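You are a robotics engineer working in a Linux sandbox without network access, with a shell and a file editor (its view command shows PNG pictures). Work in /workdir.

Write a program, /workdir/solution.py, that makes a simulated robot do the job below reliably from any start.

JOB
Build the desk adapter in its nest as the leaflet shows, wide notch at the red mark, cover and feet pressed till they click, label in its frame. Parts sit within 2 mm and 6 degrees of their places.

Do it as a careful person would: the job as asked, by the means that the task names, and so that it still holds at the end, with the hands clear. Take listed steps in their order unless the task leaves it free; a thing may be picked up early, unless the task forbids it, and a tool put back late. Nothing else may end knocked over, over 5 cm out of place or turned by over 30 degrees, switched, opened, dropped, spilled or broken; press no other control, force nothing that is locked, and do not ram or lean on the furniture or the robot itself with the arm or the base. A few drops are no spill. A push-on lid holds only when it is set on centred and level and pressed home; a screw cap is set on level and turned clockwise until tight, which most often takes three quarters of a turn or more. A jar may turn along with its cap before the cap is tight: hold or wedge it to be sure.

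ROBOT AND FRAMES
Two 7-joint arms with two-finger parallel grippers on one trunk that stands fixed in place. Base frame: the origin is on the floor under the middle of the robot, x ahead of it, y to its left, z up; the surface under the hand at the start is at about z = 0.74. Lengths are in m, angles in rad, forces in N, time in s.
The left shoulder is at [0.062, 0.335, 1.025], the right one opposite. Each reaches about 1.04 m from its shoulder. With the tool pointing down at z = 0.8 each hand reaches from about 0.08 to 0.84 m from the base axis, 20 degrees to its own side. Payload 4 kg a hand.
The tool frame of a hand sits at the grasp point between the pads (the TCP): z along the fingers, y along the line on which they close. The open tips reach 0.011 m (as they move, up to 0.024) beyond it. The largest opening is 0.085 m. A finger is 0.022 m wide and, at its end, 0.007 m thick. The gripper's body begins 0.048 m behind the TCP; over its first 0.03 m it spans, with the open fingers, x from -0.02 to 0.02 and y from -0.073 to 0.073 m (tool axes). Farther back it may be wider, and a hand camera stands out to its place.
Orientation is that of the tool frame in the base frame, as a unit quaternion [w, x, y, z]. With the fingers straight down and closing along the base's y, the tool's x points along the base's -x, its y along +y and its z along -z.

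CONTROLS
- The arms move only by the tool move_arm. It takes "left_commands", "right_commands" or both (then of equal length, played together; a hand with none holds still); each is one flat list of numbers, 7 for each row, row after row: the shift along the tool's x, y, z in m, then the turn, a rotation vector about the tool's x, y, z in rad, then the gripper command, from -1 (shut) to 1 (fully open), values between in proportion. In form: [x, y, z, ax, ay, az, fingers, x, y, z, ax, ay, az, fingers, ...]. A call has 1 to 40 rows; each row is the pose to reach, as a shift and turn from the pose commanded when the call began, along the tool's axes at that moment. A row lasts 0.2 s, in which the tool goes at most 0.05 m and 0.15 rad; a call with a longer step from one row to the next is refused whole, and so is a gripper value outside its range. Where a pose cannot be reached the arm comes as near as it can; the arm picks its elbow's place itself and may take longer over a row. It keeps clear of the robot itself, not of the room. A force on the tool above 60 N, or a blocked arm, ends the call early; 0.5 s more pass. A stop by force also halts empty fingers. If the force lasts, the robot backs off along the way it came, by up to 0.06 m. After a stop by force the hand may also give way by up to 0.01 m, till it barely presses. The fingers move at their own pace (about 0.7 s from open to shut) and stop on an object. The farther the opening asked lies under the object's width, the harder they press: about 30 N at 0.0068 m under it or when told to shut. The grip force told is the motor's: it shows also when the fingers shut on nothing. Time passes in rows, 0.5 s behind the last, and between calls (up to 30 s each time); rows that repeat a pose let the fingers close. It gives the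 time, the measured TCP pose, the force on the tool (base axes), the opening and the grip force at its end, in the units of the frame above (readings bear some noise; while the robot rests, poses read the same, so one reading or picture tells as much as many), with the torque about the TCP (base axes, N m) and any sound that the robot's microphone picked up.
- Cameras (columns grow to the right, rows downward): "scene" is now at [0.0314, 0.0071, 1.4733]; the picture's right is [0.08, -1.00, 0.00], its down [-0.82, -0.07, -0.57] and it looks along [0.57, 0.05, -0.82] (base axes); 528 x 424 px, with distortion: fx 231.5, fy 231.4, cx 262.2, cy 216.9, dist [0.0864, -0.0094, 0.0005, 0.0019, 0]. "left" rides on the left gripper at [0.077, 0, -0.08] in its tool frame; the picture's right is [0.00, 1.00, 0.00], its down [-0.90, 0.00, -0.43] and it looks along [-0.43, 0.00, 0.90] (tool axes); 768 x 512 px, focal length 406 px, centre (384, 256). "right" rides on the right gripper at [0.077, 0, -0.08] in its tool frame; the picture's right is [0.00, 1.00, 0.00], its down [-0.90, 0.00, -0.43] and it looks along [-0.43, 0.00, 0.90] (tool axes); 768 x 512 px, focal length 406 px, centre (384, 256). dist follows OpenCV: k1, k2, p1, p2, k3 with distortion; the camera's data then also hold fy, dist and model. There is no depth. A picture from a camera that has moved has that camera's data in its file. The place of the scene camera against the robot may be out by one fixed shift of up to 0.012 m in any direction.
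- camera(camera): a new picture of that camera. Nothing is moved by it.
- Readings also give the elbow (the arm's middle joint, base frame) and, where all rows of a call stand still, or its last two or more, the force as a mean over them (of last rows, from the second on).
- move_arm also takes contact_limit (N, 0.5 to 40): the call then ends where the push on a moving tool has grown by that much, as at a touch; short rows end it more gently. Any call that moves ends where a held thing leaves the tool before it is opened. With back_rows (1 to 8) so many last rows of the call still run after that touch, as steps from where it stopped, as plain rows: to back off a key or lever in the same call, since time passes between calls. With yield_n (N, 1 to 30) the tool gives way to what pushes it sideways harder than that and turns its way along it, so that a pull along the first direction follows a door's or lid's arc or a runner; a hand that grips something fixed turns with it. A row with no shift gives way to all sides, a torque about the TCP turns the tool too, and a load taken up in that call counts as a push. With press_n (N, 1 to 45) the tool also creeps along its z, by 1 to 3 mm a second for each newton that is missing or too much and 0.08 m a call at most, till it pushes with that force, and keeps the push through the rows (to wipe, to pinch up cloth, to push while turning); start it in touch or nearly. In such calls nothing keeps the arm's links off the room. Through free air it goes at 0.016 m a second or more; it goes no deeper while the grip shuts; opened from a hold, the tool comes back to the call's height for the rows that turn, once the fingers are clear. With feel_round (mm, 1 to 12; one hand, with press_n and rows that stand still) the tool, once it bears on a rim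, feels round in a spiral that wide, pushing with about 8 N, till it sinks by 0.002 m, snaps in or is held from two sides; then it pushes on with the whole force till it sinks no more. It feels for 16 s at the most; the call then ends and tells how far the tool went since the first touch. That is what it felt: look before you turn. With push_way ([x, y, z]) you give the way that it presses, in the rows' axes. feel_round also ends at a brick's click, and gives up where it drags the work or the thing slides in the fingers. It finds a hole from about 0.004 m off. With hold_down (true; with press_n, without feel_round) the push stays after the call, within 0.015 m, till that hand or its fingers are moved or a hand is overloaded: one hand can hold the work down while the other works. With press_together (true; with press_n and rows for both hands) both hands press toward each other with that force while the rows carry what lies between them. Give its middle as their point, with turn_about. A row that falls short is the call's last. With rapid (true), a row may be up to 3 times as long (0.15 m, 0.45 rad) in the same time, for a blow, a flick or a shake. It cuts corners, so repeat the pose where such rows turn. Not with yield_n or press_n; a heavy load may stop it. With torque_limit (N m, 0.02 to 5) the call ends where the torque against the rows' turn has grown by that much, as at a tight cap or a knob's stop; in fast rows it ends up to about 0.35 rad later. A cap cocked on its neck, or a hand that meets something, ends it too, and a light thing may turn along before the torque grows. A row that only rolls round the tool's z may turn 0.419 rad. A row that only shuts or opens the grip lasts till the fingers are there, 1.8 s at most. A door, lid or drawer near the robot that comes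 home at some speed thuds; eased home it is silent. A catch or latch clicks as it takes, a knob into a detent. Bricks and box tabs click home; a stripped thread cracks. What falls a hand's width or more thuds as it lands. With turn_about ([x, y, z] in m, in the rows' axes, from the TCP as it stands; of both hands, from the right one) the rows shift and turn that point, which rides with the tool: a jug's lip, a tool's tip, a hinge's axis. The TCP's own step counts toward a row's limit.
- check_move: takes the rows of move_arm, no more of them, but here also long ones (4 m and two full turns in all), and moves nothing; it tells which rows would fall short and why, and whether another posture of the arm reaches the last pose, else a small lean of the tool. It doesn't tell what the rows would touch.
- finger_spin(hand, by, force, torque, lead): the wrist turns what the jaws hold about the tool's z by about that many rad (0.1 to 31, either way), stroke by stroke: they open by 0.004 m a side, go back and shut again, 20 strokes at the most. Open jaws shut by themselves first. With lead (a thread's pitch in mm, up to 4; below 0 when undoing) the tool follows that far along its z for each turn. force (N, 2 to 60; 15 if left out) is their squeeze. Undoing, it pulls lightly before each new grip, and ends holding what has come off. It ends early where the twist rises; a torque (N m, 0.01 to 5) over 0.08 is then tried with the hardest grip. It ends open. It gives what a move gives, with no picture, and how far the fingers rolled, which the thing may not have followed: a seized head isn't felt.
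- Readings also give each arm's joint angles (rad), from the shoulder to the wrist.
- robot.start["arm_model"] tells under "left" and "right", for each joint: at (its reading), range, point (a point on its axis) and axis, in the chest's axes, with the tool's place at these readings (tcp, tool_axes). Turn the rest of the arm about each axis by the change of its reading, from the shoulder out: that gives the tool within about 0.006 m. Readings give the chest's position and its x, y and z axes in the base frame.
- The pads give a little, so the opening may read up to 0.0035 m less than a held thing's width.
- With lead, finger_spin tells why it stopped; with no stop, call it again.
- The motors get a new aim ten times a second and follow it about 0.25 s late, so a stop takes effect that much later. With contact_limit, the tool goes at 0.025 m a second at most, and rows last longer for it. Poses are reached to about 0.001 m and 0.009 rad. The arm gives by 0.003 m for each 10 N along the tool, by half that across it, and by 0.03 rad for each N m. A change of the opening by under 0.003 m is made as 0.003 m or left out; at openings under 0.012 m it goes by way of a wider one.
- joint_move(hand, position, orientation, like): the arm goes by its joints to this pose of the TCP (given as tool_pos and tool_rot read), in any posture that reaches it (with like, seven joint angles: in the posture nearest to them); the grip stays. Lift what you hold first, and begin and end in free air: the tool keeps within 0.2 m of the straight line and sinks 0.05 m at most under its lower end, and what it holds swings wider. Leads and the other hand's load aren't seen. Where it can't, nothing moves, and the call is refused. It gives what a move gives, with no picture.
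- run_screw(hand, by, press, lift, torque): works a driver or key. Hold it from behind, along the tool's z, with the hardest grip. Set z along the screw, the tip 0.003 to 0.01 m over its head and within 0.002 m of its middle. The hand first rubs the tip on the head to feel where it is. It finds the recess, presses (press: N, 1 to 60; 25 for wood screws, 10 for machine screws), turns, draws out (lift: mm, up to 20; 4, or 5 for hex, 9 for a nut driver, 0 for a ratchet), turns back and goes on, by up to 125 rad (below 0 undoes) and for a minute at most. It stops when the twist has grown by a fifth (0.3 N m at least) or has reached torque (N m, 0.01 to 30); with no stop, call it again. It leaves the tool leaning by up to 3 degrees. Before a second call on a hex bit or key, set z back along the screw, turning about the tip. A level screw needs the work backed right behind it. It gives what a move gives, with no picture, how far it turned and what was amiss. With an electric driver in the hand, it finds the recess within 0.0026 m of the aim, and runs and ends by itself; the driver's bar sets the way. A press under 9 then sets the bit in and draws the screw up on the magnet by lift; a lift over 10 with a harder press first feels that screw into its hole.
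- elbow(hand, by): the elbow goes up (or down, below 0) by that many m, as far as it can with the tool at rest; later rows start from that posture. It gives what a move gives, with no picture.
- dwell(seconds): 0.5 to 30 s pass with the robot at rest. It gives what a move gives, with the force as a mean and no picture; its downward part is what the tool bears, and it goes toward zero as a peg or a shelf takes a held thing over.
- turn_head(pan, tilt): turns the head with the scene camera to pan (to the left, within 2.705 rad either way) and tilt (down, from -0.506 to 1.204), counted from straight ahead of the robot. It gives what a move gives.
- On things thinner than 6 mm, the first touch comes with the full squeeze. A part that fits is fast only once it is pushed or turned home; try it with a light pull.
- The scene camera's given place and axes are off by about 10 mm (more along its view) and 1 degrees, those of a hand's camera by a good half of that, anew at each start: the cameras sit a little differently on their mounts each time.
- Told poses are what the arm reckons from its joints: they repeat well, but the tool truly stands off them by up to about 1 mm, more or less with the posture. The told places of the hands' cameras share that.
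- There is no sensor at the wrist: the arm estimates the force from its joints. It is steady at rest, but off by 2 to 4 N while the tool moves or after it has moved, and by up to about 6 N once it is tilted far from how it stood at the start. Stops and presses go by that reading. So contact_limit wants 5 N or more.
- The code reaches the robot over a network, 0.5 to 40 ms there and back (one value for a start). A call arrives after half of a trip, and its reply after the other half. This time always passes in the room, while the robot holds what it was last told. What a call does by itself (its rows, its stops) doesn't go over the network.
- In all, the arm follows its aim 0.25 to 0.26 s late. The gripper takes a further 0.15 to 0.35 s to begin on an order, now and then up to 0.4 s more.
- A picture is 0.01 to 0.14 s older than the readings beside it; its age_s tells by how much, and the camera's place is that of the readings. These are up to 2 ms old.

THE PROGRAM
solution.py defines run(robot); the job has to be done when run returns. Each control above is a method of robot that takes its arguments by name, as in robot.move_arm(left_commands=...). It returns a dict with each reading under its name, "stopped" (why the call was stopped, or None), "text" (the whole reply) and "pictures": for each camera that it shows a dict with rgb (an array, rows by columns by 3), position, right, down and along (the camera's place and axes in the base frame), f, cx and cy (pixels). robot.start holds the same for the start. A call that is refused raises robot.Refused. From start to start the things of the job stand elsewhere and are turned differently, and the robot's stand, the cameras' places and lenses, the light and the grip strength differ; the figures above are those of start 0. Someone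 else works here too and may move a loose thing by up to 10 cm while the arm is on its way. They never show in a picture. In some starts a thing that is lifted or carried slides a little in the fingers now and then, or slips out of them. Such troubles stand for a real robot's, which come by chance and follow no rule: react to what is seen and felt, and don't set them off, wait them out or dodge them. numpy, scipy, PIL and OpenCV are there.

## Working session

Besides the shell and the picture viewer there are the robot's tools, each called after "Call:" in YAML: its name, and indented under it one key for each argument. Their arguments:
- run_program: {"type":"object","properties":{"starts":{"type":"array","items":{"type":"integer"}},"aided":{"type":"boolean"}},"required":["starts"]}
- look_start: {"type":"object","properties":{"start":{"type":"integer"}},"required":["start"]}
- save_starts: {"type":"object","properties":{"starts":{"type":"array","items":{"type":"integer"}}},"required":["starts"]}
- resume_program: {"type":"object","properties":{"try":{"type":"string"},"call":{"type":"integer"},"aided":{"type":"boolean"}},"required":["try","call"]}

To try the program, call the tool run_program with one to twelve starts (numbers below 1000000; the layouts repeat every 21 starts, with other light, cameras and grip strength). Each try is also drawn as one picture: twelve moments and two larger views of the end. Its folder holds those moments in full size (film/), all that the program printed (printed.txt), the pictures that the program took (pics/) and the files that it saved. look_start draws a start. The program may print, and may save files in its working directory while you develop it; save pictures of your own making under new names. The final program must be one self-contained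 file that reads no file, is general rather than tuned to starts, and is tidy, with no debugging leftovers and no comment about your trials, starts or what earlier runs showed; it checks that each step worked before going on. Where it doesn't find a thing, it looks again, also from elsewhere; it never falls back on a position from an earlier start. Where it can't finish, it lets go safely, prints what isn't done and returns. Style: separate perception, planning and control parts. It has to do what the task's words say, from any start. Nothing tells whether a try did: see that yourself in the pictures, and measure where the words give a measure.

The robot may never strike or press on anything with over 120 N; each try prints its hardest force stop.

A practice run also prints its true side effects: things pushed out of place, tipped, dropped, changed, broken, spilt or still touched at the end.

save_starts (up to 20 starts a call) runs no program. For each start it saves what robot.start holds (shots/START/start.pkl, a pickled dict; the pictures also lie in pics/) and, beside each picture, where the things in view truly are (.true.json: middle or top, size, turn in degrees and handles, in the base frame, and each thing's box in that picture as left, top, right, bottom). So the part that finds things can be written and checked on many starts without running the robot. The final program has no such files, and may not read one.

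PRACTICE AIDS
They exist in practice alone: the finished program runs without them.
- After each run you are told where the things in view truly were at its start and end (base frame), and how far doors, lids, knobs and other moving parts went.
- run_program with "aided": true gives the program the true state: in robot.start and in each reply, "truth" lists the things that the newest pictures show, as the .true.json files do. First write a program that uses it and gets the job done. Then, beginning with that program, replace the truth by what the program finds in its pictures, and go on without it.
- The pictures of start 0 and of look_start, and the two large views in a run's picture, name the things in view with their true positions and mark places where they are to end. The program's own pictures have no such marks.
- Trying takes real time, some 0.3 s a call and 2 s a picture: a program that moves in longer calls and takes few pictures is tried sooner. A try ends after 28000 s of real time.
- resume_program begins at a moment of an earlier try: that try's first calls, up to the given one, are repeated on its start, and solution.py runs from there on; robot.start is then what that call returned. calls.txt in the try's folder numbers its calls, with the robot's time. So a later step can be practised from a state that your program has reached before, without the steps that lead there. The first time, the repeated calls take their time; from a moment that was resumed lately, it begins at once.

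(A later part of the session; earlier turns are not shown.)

```bash
cd /workdir/dev; cat src/23_close.py src/21_find.py
```

```text
FREELY = (2 * MM, 2 * MM, 2 * MM, 0.05, 0.05, 0.05)


def levelled(T):
    return flat(*T[:3, 3], yaw_of(T))


def sight_nest(bench, picture, earlier=()):
    """Fits the nest anew and carries along all that is built, so that the arm's own errors drop out."""
    nest = bench.the(NEST)
    fit = by_edges(picture, NEST.shape, levelled(nest.T), 3 * MM, 0, (MM, MM, MM, 0.002, 0.002, 0.005), bench.screens(nest))
    if fit.match < 0.5:
        return False
    change = fit.T @ inv(nest.T)
    for thing in bench.things:
        if thing.built or thing is nest:
            thing.T = change @ thing.T
    for other in earlier:
        other.pose, other.tool = change @ other.pose, change @ other.tool
    return True


def sight_base(bench, base, picture):
    """Fits anew the built part that takes the next one, since it has some play."""
    if base.built:
        fit = Fit(base.kind.shape, base.T, [picture], (0.1 * MM, 0.1 * MM, 0.001 * MM, 1e-5, 1e-5, 0.002), (3, 2), bench.screens(base))
        if fit.match > 0.45:
            base.T = fit.T


class Load:
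    """A thing between the fingers: its pose in the tool frame, and where its edges lie in the picture.

    One picture tells little along its line of sight, so the pose stands until those edges have moved.
    """

    def __init__(self, thing, width, pose, picture, others):
        self.thing, self.width, self.pose = thing, width, pose
        self.take(self.fit(picture, others, picture.tool @ pose, 1.5 * MM, 0.3 * MM, 0.004), picture, others)

    def fit(self, picture, others, T, across, along, swivel):
        """A fit that lets the thing slide and swivel along the pads; only a thin one can also be canted."""
        kind, expected = self.thing.kind, picture.tool @ self.pose
        cant = 0.05 if kind.face[2] < 5 * MM else 0.002
        pivot = frame(carry(expected, EZ * kind.hold[0]), picture.tool[:3, :3])
        return Fit(kind.shape, T, [picture], (across, 0.2 * MM, along, cant, swivel, 0.002), (6, 3, 2), others, pivot, expected)

    def take(self, fit, picture, others):
        self.pose, self.match, self.thing.T = inv(picture.tool) @ fit.T, fit.match, fit.T
        _, _, uv, normal = picture.edges(self.thing.kind.shape, fit.T, others)
        offsets, strength = picture.find_edges(uv, normal, 1.5)
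        clear = (abs(normal[:, 1]) > 0.7) & (trust(strength[:, 0]) > 0.3)
        self.marks = (uv + offsets[:, :1] * normal)[clear], normal[clear]

    def marks_kept(self, picture):
        offsets, strength = picture.find_edges(*self.marks, 2)
        return ((trust(strength) > 0.1) & (abs(offsets) < 0.9)).any(1).mean() if len(offsets) else 0.0

    def sight(self, picture, others):
        """Follows the thing if it has slid."""
        if self.marks_kept(picture) > 0.45:
            return
        kind, axes, before = self.thing.kind, picture.tool[:3, :3], picture.tool @ self.pose
        pivot = frame(carry(before, EZ * kind.hold[0]), axes)
        shifts = grid((0.012, 0.001), (0, 1), (0.014, 0.002))
        fits = [self.fit(picture, others, before, 0.2 * MM, MM, 0.008)]
        for angle in grid((0.6, 0.1))[:, 0]:
            guess = pivot @ frame(R=turn(EY * angle)) @ inv(pivot) @ before
            scores = picture.agreement(kind.shape, guess, shifts @ axes.T, 2.0, others) - norm(shifts * [20, 0, 6], axis=1)
            fits.append(self.fit(picture, others, frame(axes @ shifts[scores.argmax()]) @ guess, 0.7 * MM, 4 * MM, 0.06))
        best = max(fits, key=lambda fit: fit.match - gap_between(before, fit.T) @ np.array([6, 0.5]) + 0.05 * (fit is fits[0]))
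        if best.match > 0.45:
            self.take(best, picture, others)

    def rests_at(self, picture, height):
        """Takes in that the thing is known to rest at this height, which fixes it along the line of sight."""
        T = picture.tool @ self.pose
        ray = T[:3, 3] - picture.eye
        self.thing.T = frame(ray * np.clip(height - T[2, 3], -2 * MM, 2 * MM) / ray[2]) @ T
        self.pose = inv(picture.tool) @ self.thing.T


def examine(bench, thing, pictures):
    """From near by: the thing's exact place, which way up it is, and which way round."""
    kind, others, picture = thing.kind, bench.screens(thing), pictures[-1]
    options = readings(picture, kind, thing.T, 5 * MM, others)
    if (kind.alike == 0 or thing.fallen) and bench.carries(thing):
        for tumble in ((0, 0), *kind.tumbles):
            T = flat(*thing.middle[:2], 0, yaw_of(thing.T)) @ resting(kind, bench.level, tumble)
            options += readings(picture, kind, T, 7 * MM, others)
    options = sorted(options, key=lambda option: -option.score)[:8]
    for option in options:
        option.score = np.mean([option.score, *(judge(p, kind, option.T, 2 * MM, 0, others).score for p in pictures[:-1])])
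    return best_of(options)[0]


def notch_evidence(picture, T):
    """Over 0 if the nearer end of the cover at T has the notch that it should have, under 0 if it has the other."""
    end, xs = np.sign(carry(inv(T), picture.eye)[1]), np.arange(-14, 14.1, 0.25)
    wall = np.stack(np.broadcast_arrays(xs, 62 * end, np.linspace(1, 3.3, 5)[:, None]), -1) * MM
    colours = picture.look_up(picture.smooth, carry(T, wall)).mean(0)
    steps = norm(colours[4:] - colours[:-4], axis=1)
    wide, narrow = (sum(steps[abs(xs[2:-2] - k * half) < 0.9].max() for k in (1, -1)) for half in NOTCHES)
    return end * np.log((wide + 4) / (narrow + 4))


def proud(shape, T, place):
    """How far the highest corner of a thing stands over where it belongs."""
    return (carry(T, shape.corners) - carry(place, shape.corners))[:, 2].max()


def sits_right(kind, T, place):
    """Whether a part at T is as near to its place as the job asks."""
    off = carry(T, kind.shape.bounds.mean(0)) - carry(place, kind.shape.bounds.mean(0))
    return norm(off[:2]) < 1.8 * MM and proud(kind.shape, T, place) < 2.5 * MM and twist_between(kind, T, place) < 5 * DEG


def inspect(bench, thing, step, pictures):
    """Whether the pictures show the part sitting in its place, and the fit that they bear out best."""
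    shape, others = thing.kind.shape, bench.screens(thing)
    place = bench.place_for(step, near=thing.T)
    seated = Fit(shape, place, pictures, (MM, MM, 0.1 * MM + step.snap / 4, 0.001, 0.001, 0.03), (6, 3, 2), others)
    free = max((Fit(shape, T, pictures, FREELY, (8, 5, 3, 2), others) for T in (seated.T, thing.T)), key=lambda fit: fit.match)
    best = free if free.match > seated.match + 0.12 / len(pictures) else seated
    shares = np.concatenate([picture.tint_shares(shape, best.T, others) for picture in pictures])
    shown = len(shares) > 3 and best.match > 0.5 and best.match + shares.mean() > 1.1
    return shown and sits_right(thing.kind, best.T, bench.place_for(step, near=best.T)), best


def search_near(bench, kind, point, pictures):
    """A thing that fell near this point and may lie on others, in any pose; None if the pictures don't show it."""
    others, things = bench.screens(), []
    for level in bench.level + np.arange(0.01, 0.06, 0.01):
        for rough in find(pictures[0], kind, level, ((0, 0), *kind.tumbles), 1, on_mat=False):
            if norm((rough.middle - point)[:2]) < 0.1:
                fit = Fit(kind.shape, rough.T, pictures, [5 * MM] * 3 + [0.2] * 3, (12, 8, 5, 3, 2), others, frame(rough.middle))
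                shares = [picture.tint_shares(kind.shape, fit.T, others) for picture in pictures]
                things.append(Thing(kind, fit.T, (fit.match + min(s.mean() if len(s) else 0 for s in shares)) / 2, fallen=True))
    best = max(things, key=lambda thing: thing.score, default=None)
    return best if best and best.score > LEAST_SCORE + 0.05 else None
BENCH = np.array([(0.22, -0.56), (0.92, 0.60)])  # the stretch that is searched
ON_BENCH = (6 * MM, 6 * MM, 0.2 * MM, 0.001, 0.001, 0.1)


@dataclass(eq=False)
class Thing:
    """A thing as last seen. `margin` is how much better this way round fitted than any other."""
    kind: Kind
    T: np.ndarray
    score: float = 1.0
    margin: float = 1.0
    built: bool = False
    fallen: bool = False

    @property
    def middle(self):
        return carry(self.T, self.kind.shape.bounds.mean(0))


@lru_cache(16)
def solid_points(kind):
    """The outermost points of a thing, in its own frame."""
    shape = kind.shape
    if kind.alike == 0:
        return shape.point[shape.radius == 0]
    return np.array([corner for box in shape.boxes for corner in itertools.product(*box.T)])


def resting(kind, level, tumble=(0, 0)):
    """The pose of a thing that lies this way up at this level, with its middle over the origin."""
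    R = turn(EX * tumble[0] * DEG + EY * tumble[1] * DEG)
    return frame((*-(R @ [0, 0, kind.shape.bounds[1, 2] / 2])[:2], level - (solid_points(kind) @ R[2]).min()), R)


def bench_cells(cell, height):
    xs, ys = (np.arange(low, high, cell) for low, high in BENCH.T)
    return np.stack(np.broadcast_arrays(xs[:, None], ys, height), -1)


def patches(picture, tint, half, height, most):
    """Middles of the patches of this tint that have about this size, if they lie at this height."""
    cell = min(half) / 2.5
    cells = bench_cells(cell, height)
    view = picture.look_up(picture.likeness(tint), cells)
    wide = 2 * int(2 * max(half) / cell) + 3
    score = cv2.GaussianBlur(view, (0, 0), 1.5) - 0.8 * cv2.blur(view, (wide, wide))
    peaks = np.argwhere((score >= cv2.dilate(score, np.ones((7, 7), np.uint8))) & (score > 0.15))
    return [cells[i, j] for i, j in sorted(peaks, key=lambda p: -score[tuple(p)])[:most]]


def by_colour(picture, kind, rest, half, near):
    """The pose near this point in which the thing covers its tint and no more, and how well it does."""
    shape, cell = kind.shape, min(half) / 4
    heights = carry(rest, shape.corners)[:, 2]
    rims = [RIM * [half[0] + 1.5 * cell + MM, half[1] + 1.5 * cell + MM, 0] + EZ * z for z in (heights.min(), heights.max())]
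    span = max(half) - min(half) + 3 * cell
    places = (grid((span, cell), (span, cell), (0, 1)) + [*near[:2], 0])[:, None]
    like, best = picture.likeness(kind.tint), (-1.0, None)
    count = 1 if kind.alike == 0 and abs(rest[2, 2]) > 0.99 else int(np.pi * max(half) / cell)
    for yaw in np.arange(count) * np.pi / count:
        shown = shape.shown_spots(flat(*near[:2], 0, yaw) @ rest, picture.eye) & (shape.tints == kind.tint)
        if shown.sum() < 3:
            continue
        inner = places + carry(flat(0, 0, 0, yaw) @ rest, shape.spots[shown])
        seen = np.maximum(picture.look_up(picture.open_view, inner).sum(1), 0.7 * shown.sum())
        spilt = np.minimum(*(picture.look_up(like, places + carry(flat(0, 0, 0, yaw), rim)) for rim in rims)).mean(1)
        scores = picture.look_up(like, inner).sum(1) / seen - 1.5 * spilt
        if scores.max() > best[0]:
            best = scores.max(), flat(*places[scores.argmax(), 0], yaw) @ rest
    return best


def turned(T, yaw, about):
    """T turned about the upright through a point."""
    return flat(*about, yaw) @ frame(-np.asarray(about)) @ T


def by_edges(picture, shape, T, span, swivel, slack=ON_BENCH, others=()):
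    """Fits a shape that stands within `span` m and `swivel` rad of T."""
    middle = carry(T, shape.bounds.mean(0))
    pixel = norm(middle - picture.eye) / picture.f
    blur = 1.5 if span < 8 * pixel else 3.0
    step = blur * pixel
    shifts = grid((span, step), (span, step), (0, 1))
    best = -1.0, T
    for yaw in grid((swivel, max(1.5 * step / norm(shape.bounds[1, :2]), swivel / 4, 1e-3)))[:, 0]:
        guess = turned(T, yaw, middle)
        scores = picture.agreement(shape, guess, shifts, blur, others)
        if scores.max() > best[0]:
            best = scores.max(), frame(shifts[scores.argmax()]) @ guess
    return Fit(shape, best[1], [picture], slack, (1.5 * blur + 1, 2), others)


def judge(picture, kind, T, span, swivel, others=()):
    """The thing fitted near T, scored by its edges and colours."""
    fit = by_edges(picture, kind.shape, T, span, swivel, others=others)
    shares = picture.tint_shares(kind.shape, fit.T, others)
    seen = picture.in_sight(carry(fit.T, kind.shape.corners), [(picture.fingers, picture.tool, 0), *others]).mean()
    ends = fit.shares[fit.tags == END]
    match = 0.7 * fit.match + 0.3 * ends.mean() if len(ends) > 10 else fit.match
    return Thing(kind, fit.T, max((match + shares.mean()) / 2, match - 0.2) * min(1, seen + 0.4) if len(shares) > 3 else 0.0)


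def readings(picture, kind, T, span, others=()):
    """The thing fitted near T in each of the ways round that are easily taken for one another."""
    upright, middle = tilt_of(T) < 0.3, carry(T, EZ * kind.shape.bounds[1, 2] / 2)
    if kind.alike == 0 and abs(T[2, 2]) > 0.95:
        return [judge(picture, kind, T, span, 0, others)]
    ways = 12 if kind.tumbles else 4 if max(kind.face[:2]) < 1.3 * min(kind.face[:2]) else 2
    return [judge(picture, kind, turned(T, 2 * np.pi * k / ways, middle), span, 0.2, others)
            for k in range(ways // kind.alike if upright else ways)]


def find(picture, kind, level, tumbles=((0, 0),), most=4, others=(), on_mat=True):
    """The things of this kind that the picture shows standing at this level, best first."""
    things = []
    for tumble in tumbles:
        rest = resting(kind, level, tumble)
        corners = carry(rest, kind.shape.corners)
        *half, height = kind.face if tumble == (0, 0) else (*corners.max(0)[:2], corners[:, 2].max() - level)
        for near in patches(picture, kind.tint, half, level + height, 3 * most):
            cover, T = by_colour(picture, kind, rest, half, near)
            if cover > 0.3 and (not on_mat or picture.bare_share(kind.shape, T, others) > 0.5):
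                things += readings(picture, kind, T, min(half) / 3 + 2 * MM, others)
    return best_of(things)


def best_of(things):
    """Keeps the best reading of each thing, with its lead over the best reading that differs from it."""
    kept = []
    for thing in sorted(things, key=lambda t: -t.score):
        rival = next((k for k in kept if norm((k.middle - thing.middle)[:2]) < 1.5 * min(k.kind.face[:2])), None)
        if rival is None:
            kept.append(thing)
        elif twist_between(thing.kind, rival.T, thing.T) > 0.5:
            rival.margin = min(rival.margin, rival.score - thing.score)
    return kept


def twist_between(kind, A, B):
    """The angle between two poses, but for turns that leave the thing the same."""
    D = inv(A) @ B
    return np.hypot(tilt_of(D), wrap(yaw_of(D), 2 * np.pi / kind.alike) if kind.alike else 0)
```

```bash
cd /workdir/dev; cat src/40_linkage.py src/41_grips.py
```

```text
# ======================================================================================== Planning


class Linkage:
    """What an arm can reach with its elbow up, and ways between poses that keep its wrist in range."""

    def __init__(self, start, side):
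        model = start['arm_model'][side]
        joints = np.array(model['point'])
        self.shoulder = np.array(start['chest position']) + [*joints[0, :2], joints[1, 2]]
        self.upper, self.fore = norm(joints[3] - joints[1]), norm(joints[5] - joints[3])
        self.hand, self.sense = norm(model['tcp'] - joints[5]), -np.sign(model['axis'][0][2])

    def forearm(self, point, along):
        """Distance from shoulder to wrist, and the forearm's axes, for a tool at `point`."""
        way = point - self.hand * along - self.shoulder
        d = norm(way)
        at_wrist = np.arccos(np.clip((d * d + self.fore ** 2 - self.upper ** 2) / (2 * d * self.fore), -1, 1))
        slope = at_wrist - np.arcsin(way[2] / d)
        return d, hand_axes(np.arctan2(way[1], way[0]), np.pi / 2 - slope)

    def posture(self, T):
        """Stretch of the arm, bend of the wrist, the tool's whole roll, and the last joint's part of it."""
        stretch, axes = self.forearm(T[:3, 3], T[:3, 2])
        local = axes.T @ T[:3, :3]
        bend, roll = tilt_of(local), yaw_of(local)
        sideways = wrap(np.arctan2(-local[1, 2], -local[0, 2]), np.pi if local[0, 2] > 0.3 else 2 * np.pi)
        if abs(sideways) > np.pi / 2 and bend < 1.0:
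            sideways = wrap(sideways, np.pi)
        return stretch, bend, roll, roll - sideways * min(1.0, bend / 0.8)

    def angles(self, T):
        """The joint angles for T with the elbow up."""
        stretch, bend, roll, last = self.posture(T)
        axes = self.forearm(T[:3, 3], T[:3, 2])[1]
        elbow = T[:3, 3] - self.hand * T[:3, 2] - self.fore * axes[:, 2] - self.shoulder
        rise = np.arccos(np.clip(elbow[2] / self.upper, -1, 1))
        fold = np.arccos(np.clip(unit(elbow) @ axes[:, 2], -1, 1))
        heading = np.arctan2(axes[0, 1], -axes[1, 1])
        if T[:3, 2] @ axes[:, 0] > 0 and abs(roll - last) < np.pi / 2:
            bend = -bend
        return [float(a) for a in (-self.sense * heading, rise, 0, fold, self.sense * (roll - last), bend, self.sense * last)]

    def strain(self, T):
        """0 for an easy pose, 1 at the edge of the arm's range, infinite beyond it."""
        stretch, bend, roll, last = self.posture(T)
        full = self.upper + self.fore
        worst = max((stretch - 0.93 * full) / (0.06 * full), (0.32 - stretch) / 0.055, (bend - 1.7) / 0.27,
                    (max(abs(roll), abs(last)) - 2.55) / 0.4, 0.0)
        return worst if worst <= 1 else np.inf

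    def within(self, T):
        """T, drawn toward the shoulder or pushed off it as far as it takes to be in reach."""
        way = T[:3, 3] - self.hand * T[:3, 2] - self.shoulder
        wanted = np.clip(norm(way), 0.27, 0.985 * (self.upper + self.fore))
        shift = np.sqrt(max(wanted ** 2 - way[2] ** 2, 0)) - norm(way[:2])
        return frame(unit(way * [1, 1, 0]) * shift) @ T

    def sweep(self, A, B, roll=None, count=24):
        """Poses along the straight line from A to B; `roll` tells which way round the wrist now stands."""
        first, last = self.posture(A)[2], self.posture(B)[2]
        if roll is not None:
            first = roll + wrap(first - roll)
        if gap_between(A, B)[1] < 0.3 and abs(first + wrap(last - first)) < 3.4:
            return [blend(A, B, s) for s in np.linspace(0, 1, count)]
        tip, poses = swing(A[:3, 2], B[:3, 2]), []
        for s in np.linspace(0, 1, count):
            point, along = A[:3, 3] + s * (B[:3, 3] - A[:3, 3]), turn(tip * s) @ A[:3, 2]
            axes = self.forearm(point, along)[1]
            poses.append(frame(point, turn(swing(axes[:, 2], along)) @ axes @ turn(EZ * (first + s * (last - first)))))
        return poses
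HOVER = 0.05  # height over a grip from which the hand looks and comes down
LEANS = np.array([0, 8, -8, 15, -15, 22, -22, 30, -30, 38, -38, 46, 54, 62]) * DEG


@dataclass(eq=False)
class Move:
    """One carry of a thing by one hand."""
    side: str
    thing: Thing
    start: np.ndarray  # the thing's pose, as that one of its equal poses to which the grip applies
    grip: np.ndarray  # the tool's pose in the frame of the held thing
    width: float
    opening: float
    goal: np.ndarray
    final: bool = True

    @property
    def take(self):
        return self.start @ self.grip


@dataclass(eq=False)
class Rake:
    """A pull that brings a thing nearer: the tool's poses at its beginning and at its end."""
    side: str
    thing: Thing
    begin: np.ndarray
    end: np.ndarray
    opening: float = 0.025


def equal_poses(kind, T):
    """The poses that can't be told from T. A round thing that lies has only two with its x level."""
    if kind.alike == 0 and abs(T[2, 2]) < 0.95:
        T = T @ flat(0, 0, 0, np.arctan2(-T[2, 0], T[2, 1]))
    count = kind.alike or (16 if abs(T[2, 2]) >= 0.95 else 2)
    return [T @ flat(0, 0, 0, 2 * np.pi * k / count) for k in range(count)]


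def pad_drop(R, width):
    """How far the pads reach under the middle of their ends when the tool has these axes."""
    across, along = abs(R[2, 0]), abs(R[2, 2])
    return 5.8 * MM * across + 5.1 * MM * (np.hypot(across, along) - along) + (width / 2 + 7 * MM) * abs(R[2, 1])


SEATS = grid((0.007, 0.001), (0.006, 0.00025)) + [0, 0.006]  # across the pads, and behind their ends


def seat_grip(kind, R, width, start, goal):
    """The deepest grip with the tool's axes R that keeps the pads off what is under the thing at both ends.

    Returns it in the thing's frame, with how well it holds, and how far over the goal it has to let go.
    """
    centre, spare = EZ * kind.hold[0], []
    for T in (start, goal):
        axes = T[:3, :3] @ R
        if tilt_of(T) < 0.3:
            room = kind.hold[0] - kind.hold[1]
        else:
            room = centre @ T[2, :3] - (solid_points(kind) @ T[2, :3]).min() - 1.5 * MM
        spare.append(room - pad_drop(axes, width) + SEATS @ axes[2, [0, 2]])
    drop = np.maximum(0, -spare[1])
    fits = (spare[0] >= 0) & (drop <= (5 * MM if tilt_of(goal) > 0.3 else 0))
    merit = np.where(fits, SEATS[:, 1] - 0.6 * abs(SEATS[:, 0]) - 0.8 * drop, -np.inf)
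    across, depth = SEATS[merit.argmax()]
    return frame(centre + across * R[:, 0] + (depth - tip_beyond(width) - MM) * R[:, 2], R), merit.max(), drop[merit.argmax()]


class Planner:
    """Chooses hands, grips, views and ways among the things on the bench."""

    def __init__(self, bench, linkages):
        self.bench, self.linkages = bench, linkages

    def room(self, T, width, *but):
        balls = balls_at(T, hand_balls(round(width, 3)))
        return min(clearance(balls, self.bench.solids(*but)), (balls[:, 2] - balls[:, 3]).min() - self.bench.level + MM)

    def effort(self, side, T):
        """How hard it is for this arm to come down to the tool pose T."""
        linkage = self.linkages[side]
        if T[2, 2] > -0.4:
            return np.inf
        return max(linkage.strain(T), linkage.strain(raised(T, 0.03))) ** 2 + (tilt_of(-T) / (35 * DEG)) ** 2

    def options(self, thing, goals, axes):
        """Hands and grips that reach both the thing and one of the goals, whatever may be in the way."""
        kind, starts = thing.kind, equal_poses(thing.kind, thing.T)
        whole = LEANS if tilt_of(thing.T) + tilt_of(goals[0]) < 0.3 else np.arange(-180, 180, 10) * DEG
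        for side, axis, back, lean in itertools.product(self.linkages, axes, (0, np.pi)[:1 + (kind.alike == 1)], whole):
            R = hand_axes(np.pi / 2 * (1 - axis) + back, lean)
            rough = frame(EZ * kind.hold[0] - 0.018 * R[:, 2], R)
            ends = [(self.effort(side, P @ rough), P) for P in goals if (P @ rough)[2, 2] < -0.4]
            ends = sorted((end for end in ends if end[0] < np.inf), key=lambda end: end[0])
            for T in starts if ends else ():
                cost = self.effort(side, T @ rough)
                if cost < np.inf:
                    yield cost + ends[0][0], side, axis, R, T, ends

    def carry_to(self, thing, goals, axes):
        """The best move of the thing to one of the goals, and its cost; None if there is none."""
        kind, best = thing.kind, (np.inf, None)
        options = sorted(self.options(thing, goals, axes), key=lambda option: option[0])
        for shallower, (cost, side, axis, R, T, ends) in itertools.product((0, 1.3 * MM, 2.6 * MM), options):
            cost += shallower / MM
            if cost >= best[0]:
                continue
            width = kind.widths[axis]
            grip, merit, drop = seat_grip(kind, R, width, T, ends[0][1])
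            grip = backed(grip, shallower)
            if merit == -np.inf:
                continue
            room, opening = max((min(self.room(T @ grip, opening, thing), 4 * MM) + opening / 4, opening)
                                for opening in (width + 0.016, width + 0.011, width + 0.006))
            room = min(room - opening / 4, self.room(T @ grip, width, thing))
            if room < 0.5 * MM:
                continue
            cost += (4 * MM - room) / (2 * MM) + 2 * (room < 1.2 * MM) + (width + 0.016 - opening) / 0.01
            cost += max(0, 3 * MM - merit) / (3 * MM)
            for effort, P in ((effort, raised(P, drop)) for effort, P in ends):
                if cost + effort - ends[0][0] < best[0] and self.room(P @ grip, width + 0.005, thing) > 0.8 * MM:
                    best = cost + effort - ends[0][0], Move(side, thing, T, grip, width, opening, P)
        return best

    def rake(self, thing):
        """A way to hook the fingers in or behind a thing and to draw it nearer; None if there is none."""
        side, linkage = min(self.linkages.items(), key=lambda item: norm(item[1].shoulder - thing.middle))
        bearing = np.arctan2(*(thing.middle - linkage.shoulder)[1::-1])
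        body = balls_at(thing.T, shape_balls(thing.kind.shape))
        for length, aside in itertools.product((0.09, 0.06, 0.035), np.array([0, 15, -15, 30, -30]) * DEG):
            out = turn(EZ * (bearing + aside)) @ EX
            if min(clearance(body - [*out * s, 0], self.bench.solids(thing)) for s in np.linspace(0, length, 6)) < 4 * MM:
                continue
            for beyond, lean in itertools.product(np.arange(0, 0.1, 0.005), np.array([22, 30, 38, 46]) * DEG):
                R = hand_axes(bearing + aside, lean)
                tip = np.r_[(thing.middle + beyond * out)[:2], self.bench.level + 6 * MM + pad_drop(R, Rake.opening)]
                begin = frame(tip - (tip_beyond(Rake.opening) + MM) * R[:, 2], R)
                end = frame(-out * length) @ begin
                if self.effort(side, begin) < 2.2 and self.room(end, Rake.opening, thing) > 3 * MM and \
                        min(self.room(raised(begin, height), Rake.opening) for height in (0, 0.01, 0.02)) > 2 * MM:
                    return Rake(side, thing, begin, end)
        return None

    def can_reach(self, side, T, width, thing):
        """Whether the hand that holds this thing can go to T."""
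        return self.effort(side, T) < np.inf and self.room(T, width, thing) > -0.5 * MM

    def free_spots(self, thing):
        """Bare places on the bench, well away from all else, nearest to the middle between the arms first."""
        bench, reach = self.bench, norm(thing.kind.shape.bounds[1, :2]) + 0.025
        left = norm((bench.cells - thing.middle)[..., :2], axis=-1) < reach
        gaps = cv2.distanceTransform(np.uint8((bench.bare > 0.5) | left), cv2.DIST_L2, 3) * 5 * MM
        middle = np.mean([linkage.shoulder for linkage in self.linkages.values()], 0) + 0.4 * EX
        spots = []
        for cell in sorted(bench.cells[gaps > reach], key=lambda cell: norm(cell - middle)):
            if all(norm(cell - spot) > 0.06 for spot in spots) and \
                    clearance(np.r_[cell, reach][None], bench.solids(thing)) > 0 and len(spots) < 5:
                spots.append(cell)
        return spots

    def next_move(self, thing, step):
        """The move that sets the thing in its place, or else one that makes it easier to take."""
        kind, places = thing.kind, equal_poses(thing.kind, self.bench.place_for(step))
        cost, move = self.carry_to(thing, places, [step.jaws])
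        if cost < 4:
            return move
        best, axes = (cost - 3, move), [axis for axis in (0, 1) if kind.widths[axis]]
        for tumble in sorted([(0, 0), *kind.tumbles], key=norm):
            if best[1] is not move or norm(tumble) > max(0, tilt_of(thing.T) / DEG - 20):
                break
            rests = [flat(*spot[:2], 0, yaw_of(places[0]) + k * np.pi / 4) @ resting(kind, self.bench.level, tumble)
                     for spot in self.free_spots(thing) for k in range(8)]
            if tumble == (0, 0) and kind.alike:
                rests = [T for T in rests if self.may_go_on(thing, T, places, step)]
            cost, relay = self.carry_to(thing, rests, axes) if rests else (np.inf, None)
            if cost < best[0]:
                relay.final, best = False, (cost, relay)
        return best[1] or (self.rake(thing) if self.bench.carries(thing) else None)

    def put_aside(self, side, load):
        """Where the held thing can be stood on the bench as it is now held; None if nowhere."""
        thing = load.thing
        rests = [flat(*spot[:2], height, k * np.pi / 4) @ resting(thing.kind, self.bench.level)
                 for height in (0, 3 * MM, 6 * MM) for spot in self.free_spots(thing) for k in range(8)]
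        rests = [T for T in rests if self.can_reach(side, T @ inv(load.pose), load.width, thing)]
        return min(rests, key=lambda T: self.effort(side, T @ inv(load.pose)) + 300 * T[2, 3], default=None)

    def may_go_on(self, thing, T, places, step):
        """Whether the thing, laid down at T, could then be set in its place with ease."""
        before, thing.T = thing.T, T
        cost = self.carry_to(thing, places, [step.jaws])[0]
        thing.T = before
        return cost < 2

    def view(self, point, eyes, arms, width=WIDEST):
        """The arm and the tool pose that best show the point from one of these eye points."""
        options = []
        for eye, heading, lean in itertools.product(eyes, np.arange(12) * 30 * DEG, np.array([-25, -10, 10, 25]) * DEG):
            R = hand_axes(heading, lean)
            T = frame(eye - R @ MOUNT[:3, 3], R)
            right, down, along = unit(carry(inv(T @ MOUNT), point))
            if abs(right) < 0.3 and -0.3 < down < 0.15 and along > 0:
                options += [(arm.linkage.strain(T) ** 2 + abs(arm.linkage.posture(T)[2] - arm.roll) / 3 + abs(lean)
                             + np.hypot(right, down) + rank, arm, T) for rank, arm in enumerate(arms)]
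        for cost, arm, T in sorted(options, key=lambda option: option[0]):
            if cost < np.inf and self.room(T, width) > 12 * MM:
                return arm, T
        return None, None

    def way(self, arm, T, load=None):
        """Poses that lead up, across and down to T, as low as is safe."""
        linkage, balls = arm.linkage, hand_balls(round(max(arm.opening, arm.width), 3))
        if load:
            balls = np.r_[balls, balls_at(load.pose, shape_balls(load.thing.kind.shape))]
        solids, ends = self.bench.solids(load and load.thing), (arm.aim, T)
        for height in min(end[2, 3] for end in ends) + np.arange(0, 0.3, 0.015):
            high = [linkage.within(raised(end, max(0.0, height - end[2, 3]))) for end in ends]
            across = [linkage.within(pose) for pose in linkage.sweep(*high, arm.roll)]
            if all(clearance(there, solids, rough=True) > 10 * MM and (there[:, 2] - there[:, 3]).min() > self.bench.level + 0.028
                   for there in (balls_at(pose, balls) for pose in across)):
                break
        return [*across, T]
```

```bash
cd /workdir/dev; cat tail.py hooks.py m1.py build.py lg.sh t_plan.py
```

```text
# ---- dev tail: logging, snapshots
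import pickle,copyreg,functools,time,os,traceback,glob
np.set_printoptions(precision=2,suppress=True,linewidth=200)
_K={k.name:k for k in globals().copy().values() if isinstance(k,Kind)}
class _Rec:
    def __init__(s,r,n=0): s._r,s.n,s.start,s.Refused,s.last,s.truth,s.np=r,n,r.start,r.Refused,r.start,r.start.get('truth'),0
    def __getattr__(s,k):
        f=getattr(s._r,k)
        def g(**kw):
            s.n+=1; r=f(**kw); s.last=r if 'clock' in r else s.last
            if r.get('truth'): s.truth=r['truth']
            ex=[l for l in r['text'].split('\n') if l.strip() and not l.startswith(('left_','right_','clock','chest','head '))and k!='camera']
            ex=[l for l in ex if not l.startswith(_QUIET)]
            if ex or r['stopped']: print('      #%d %s %s'%(s.n,{a:b for a,b in kw.items() if 'commands' not in a and a not in('push_way','like','orientation','position')},' | '.join(ex)[:330] or r['stopped']))
            return r
        return g
_QUIET=('left joints allow','right joints allow')
def _log(*a): print('%4d %5.0f'%(REC.n,REC.last['clock']),*a)
def _st(s): return np.r_[s[:3]*1e3,s[3:]/DEG]
def _wrap(o,name,after=None,before=None):
    f=o[name] if isinstance(o,dict) else getattr(o,name)
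    def g(*a,**k):
        if before: before(*a,**k)
        r=f(*a,**k)
        if after: after(r,*a,**k)
        return r
    o.__setitem__(name,g) if isinstance(o,dict) else setattr(o,name,g)
def _th(t): return '%s %s y%.0f t%.0f s%.2f m%.2f'%(t.kind.name.split()[-1],t.T[:3,3]*1e3,yaw_of(t.T)/DEG,tilt_of(t.T)/DEG,t.score,t.margin)
def _pic(r,arm,reply=None):
    r.n=REC.n
    with open('p%04d.pk'%REC.n if reply is None else 'p0000%s.pk'%arm.side,'wb') as f:
        pickle.dump(dict(jpg=cv2.imencode('.png',r.rgb)[1],f=r.f,c=r.centre+0.5,tool=r.tool,mount=arm.mount,width=arm.width,side=arm.side,things=[(t.kind.name,t.T,t.built) for t in JOB[0].bench.things] if JOB else []),f)
JOB=[]
def _save(job,i):
    b=job.bench
    pickle.dump(dict(n=REC.n,i=i,level=b.level,bare=b.bare,fix=[(s.bounds,T) for s,T in b.fixtures],things=[(t.kind.name,t.T,t.score,t.margin,t.built) for t in b.things],surveys=job.surveys,last=job.hands.last.side,
        arms={k:dict(mount=a.mount,aim=a.aim,offset=a.offset,opening=a.opening) for k,a in job.hands.arms.items()},start={k:v for k,v in START.items() if k in('arm_model','chest position')}),open('snap%02d.pk'%i,'wb'))
def _load(robot,f):
    global REC,START
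    d=pickle.load(open(f,'rb')); REC=_Rec(robot,d['n']); START=dict(robot.start); START.update(d['start'])
    START['pictures']={k:robot.camera(camera=k)['pictures'][k] for k in('left','right')}; REC.n+=2; REC.start=START
    job=Job(REC); b=job.bench; b.level,b.bare,job.surveys=d['level'],d['bare'],d['surveys']; job.hands.last=job.hands.arms[d['last']]
    b.fixtures=[(box_shape('pink',*(bd[1]*1e3)),T) for bd,T in d['fix']]; b.things=[Thing(_K[n],*r) for n,*r in d['things']]
    for k,a in job.hands.arms.items(): a.__dict__.update(d['arms'][k])
    JOB[:]=[job]; return job,d['i']
def _begin(robot):
    global REC,START
    REC=_Rec(robot); START=robot.start; job=Job(REC); JOB[:]=[job]; return job
def _truth(*names): return [(t['name'].split()[-1],t['centre'],t['yaw'],t['tilt']) for t in REC.truth or [] if any(n in t['name'] for n in names)]
_wrap(Arm,'picture',_pic)
_wrap(Arm,'calibrate',lambda r,a,p:_log('mount',a.side,r,_st(step_between(MOUNT,a.mount))))
_wrap(Job,'survey',lambda r,j:_log('survey','; '.join(_th(t) for t in j.bench.things if not t.built)))
_wrap(Job,'look_close',lambda r,j,t:_log('close',r,_th(t)))
_wrap(Job,'do',before=lambda j,s:(_save(j,STEPS.index(s)),_log('=== STEP',STEPS.index(s),s.kind.name)))
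_wrap(Planner,'next_move',lambda m,p,t,s:_log('plan',m and (m.side,'final' if m.final else 'relay','lean %.0f/%.0f roll %.0f head %.0f open %.0f'%(np.arcsin(m.take[2,0])/DEG,np.arcsin((m.goal@m.grip)[2,0])/DEG,np.arcsin(m.take[2,1])/DEG,np.arctan2((m.goal@m.grip)[1,0],(m.goal@m.grip)[0,0])/DEG,(m.opening-m.width)*1e3))))
_wrap(Hands,'pick_up',lambda r,h,m:_log('pick',r,'w %.1f'%(h.arms[m.side].width*1e3),_th(m.thing)))
_wrap(globals(),'sight_held',lambda r,p,t,o,j=0:_log(' held m%.2f'%r.match,_st(step_between(frame(t.middle,p.tool[:3,:3]),r.T@inv(t.T)@frame(t.middle,p.tool[:3,:3]))),'w %.1f'%(JOB[0].hands.last.width*1e3)))
_wrap(globals(),'sight_nest',lambda r,*a:r or _log(' NEST NOT SEEN'))
_wrap(Hands,'sight_both',lambda r,h,a,m,s:r is None or _log(' miss',_st(step_between(r,h.load.T)),'track',(h.last.pose-h.last.aim)[:3,3]*1e3))
_wrap(Hands,'press',lambda r,h,a,*k:_log('press',a.clicked))
def _pr(r,a,*k,**kw):
    h=JOB[0].hands; _log(' probe',r,'F',a.force,'end',(a.pose-k[0])[:3,3]*1e3)
_wrap(Arm,'probe',_pr)
def _in(r,b,t,s,ps):
    pl=b.place_for(s,near=r[1].T); fr=Fit(t.kind.shape,r[1].T,ps,FREELY,(8,5,3,2),b.screens(t)); sh=ps[-1].tint_shares(t.kind.shape,r[1].T,b.screens(t))
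    _log('inspect',r[0],_st(step_between(pl,r[1].T)),'m%.2f'%r[1].match,'free',_st(step_between(pl,fr.T)),'m%.2f'%fr.match,'tint %.2f/%d'%(sh.mean() if len(sh) else -1,len(sh)))
_wrap(globals(),'inspect',_in)
_wrap(globals(),'notch_evidence',lambda r,*a:_log(' notch %.2f'%r))
_wrap(Arm,'read',lambda r,a,rep:a.elbow[2]<1.05 and _log(' ELBOW',a.side,a.elbow))
def run(robot):
    import sys
    out=sys.stdout; sys.stdout=open('log.txt','w',buffering=1); t0=time.time()
    try:
        job=_begin(robot); job.survey()
        for s in STEPS: job.do(s)
        _save(job,12)
    except Exception: traceback.print_exc(file=sys.stdout); print(traceback.format_exc()[-300:],file=out)
    print('real',time.time()-t0,file=out); sys.stdout=out
"""python build.py [tail.py]: joins src/*.py (and a dev tail) into solution.py"""
import sys,glob
def source(): return '\n\n'.join(open(f).read().rstrip('\n')+'\n' for f in sorted(glob.glob('/workdir/dev/src/*.py')))
if __name__=='__main__':
    s=source()+''.join('\n\n'+open(t).read() for t in sys.argv[1:])
    compile(s,'solution.py','exec'); open('/workdir/solution.py','w').write(s); print(s.count('\n'),'lines')
#!/bin/bash
# lg.sh run.start from to [grep -v pattern]
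f=$(ls -d /workdir/runs/$(printf %03d ${1%.*})_start${1#*.})/log.txt
awk -v a=${2:-0} -v b=${3:-9999} '{n=$1; sub("#","",n); if (n ~ /^[0-9]+$/) cur=n+0; if (cur>=a && cur<=b) print}' $f | grep -v '^  File\|^    [a-z~^]\|^Traceback' | grep -v "${4:-zzzz}" | sed -E 's/ +/ /g; s/\[ /[/g; s/ \]/]/g; s/the right tool|the left tool//; s/stopped in row [0-9]+ \((left|right) hand\)://; s/the force on the tool changed.*/touch/; s/; the commanded pose.*//; s/went since the first touch://; s/held (m[0-9.]+) \[(-?0\. ){5}-?0\.\]/held \1 =/; s/(\.[0-9])[0-9]([] ])/\1\2/g' | cut -c1-${W:-170}
from data import *
W=pickle.load(open('layouts.pk','rb')); K={k.name:k for k in list(NAMES.values())+[NEST]}
def mk(n):
    P=startpics(n); b=Bench(); b.fixtures=find_leaflet(P,0.74)+find_trays(P,0.74); b.bare=seen_from_above(P,['mat'],b.cells)
    b.bare[(b.cells[...,0]>0.31)&(b.cells[...,0]<0.5)&(abs(b.cells[...,1]-W[n][0][1][1,3])<0.38)]=1
    b.things=[Thing(K[nm],T) for nm,T in W[n] if nm!='label']; b.the(NEST).T[2,3]=0.74
    s=pickle.load(open(f'/workdir/shots/{n}/start.pkl','rb'))
    return b,Planner(b,{k:Linkage(s,k) for k in('left','right')})
if __name__=='__main__':
  for n in [int(a) for a in sys.argv[1:]] or range(21):
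    b,pl=mk(n); out=[]; t0=time.time()
    for st in STEPS:
        if not b.loose(st.kind): continue
        th=b.loose(st.kind)[0]; o=st.kind.name.split()[-1][:4]
        for i in range(5):
            m=pl.next_move(th,st)
            if m is None: o+=' NONE'; break
            l=lambda T: int(round(np.arcsin(T[2,0])/DEG))
            o+=' %s%d'%(m.side[0].upper(),l(m.take))+('/%d'%l(m.goal@m.grip) if abs(l(m.take)-l(m.goal@m.grip))>2 else '')+('r%d'%round(np.arcsin(m.take[2,1])/DEG) if abs(m.take[2,1])>0.05 else '')+('' if m.opening-m.width>0.015 else 'o%d'%round((m.opening-m.width)*1e3))+('' if m.final else '>')
            th.T=m.goal
            if m.final: break
        th.T=b.place_for(st); th.built=True; out.append(o)
    print(n,'t%.0f'%(time.time()-t0),' | '.join(out),flush=True)
```

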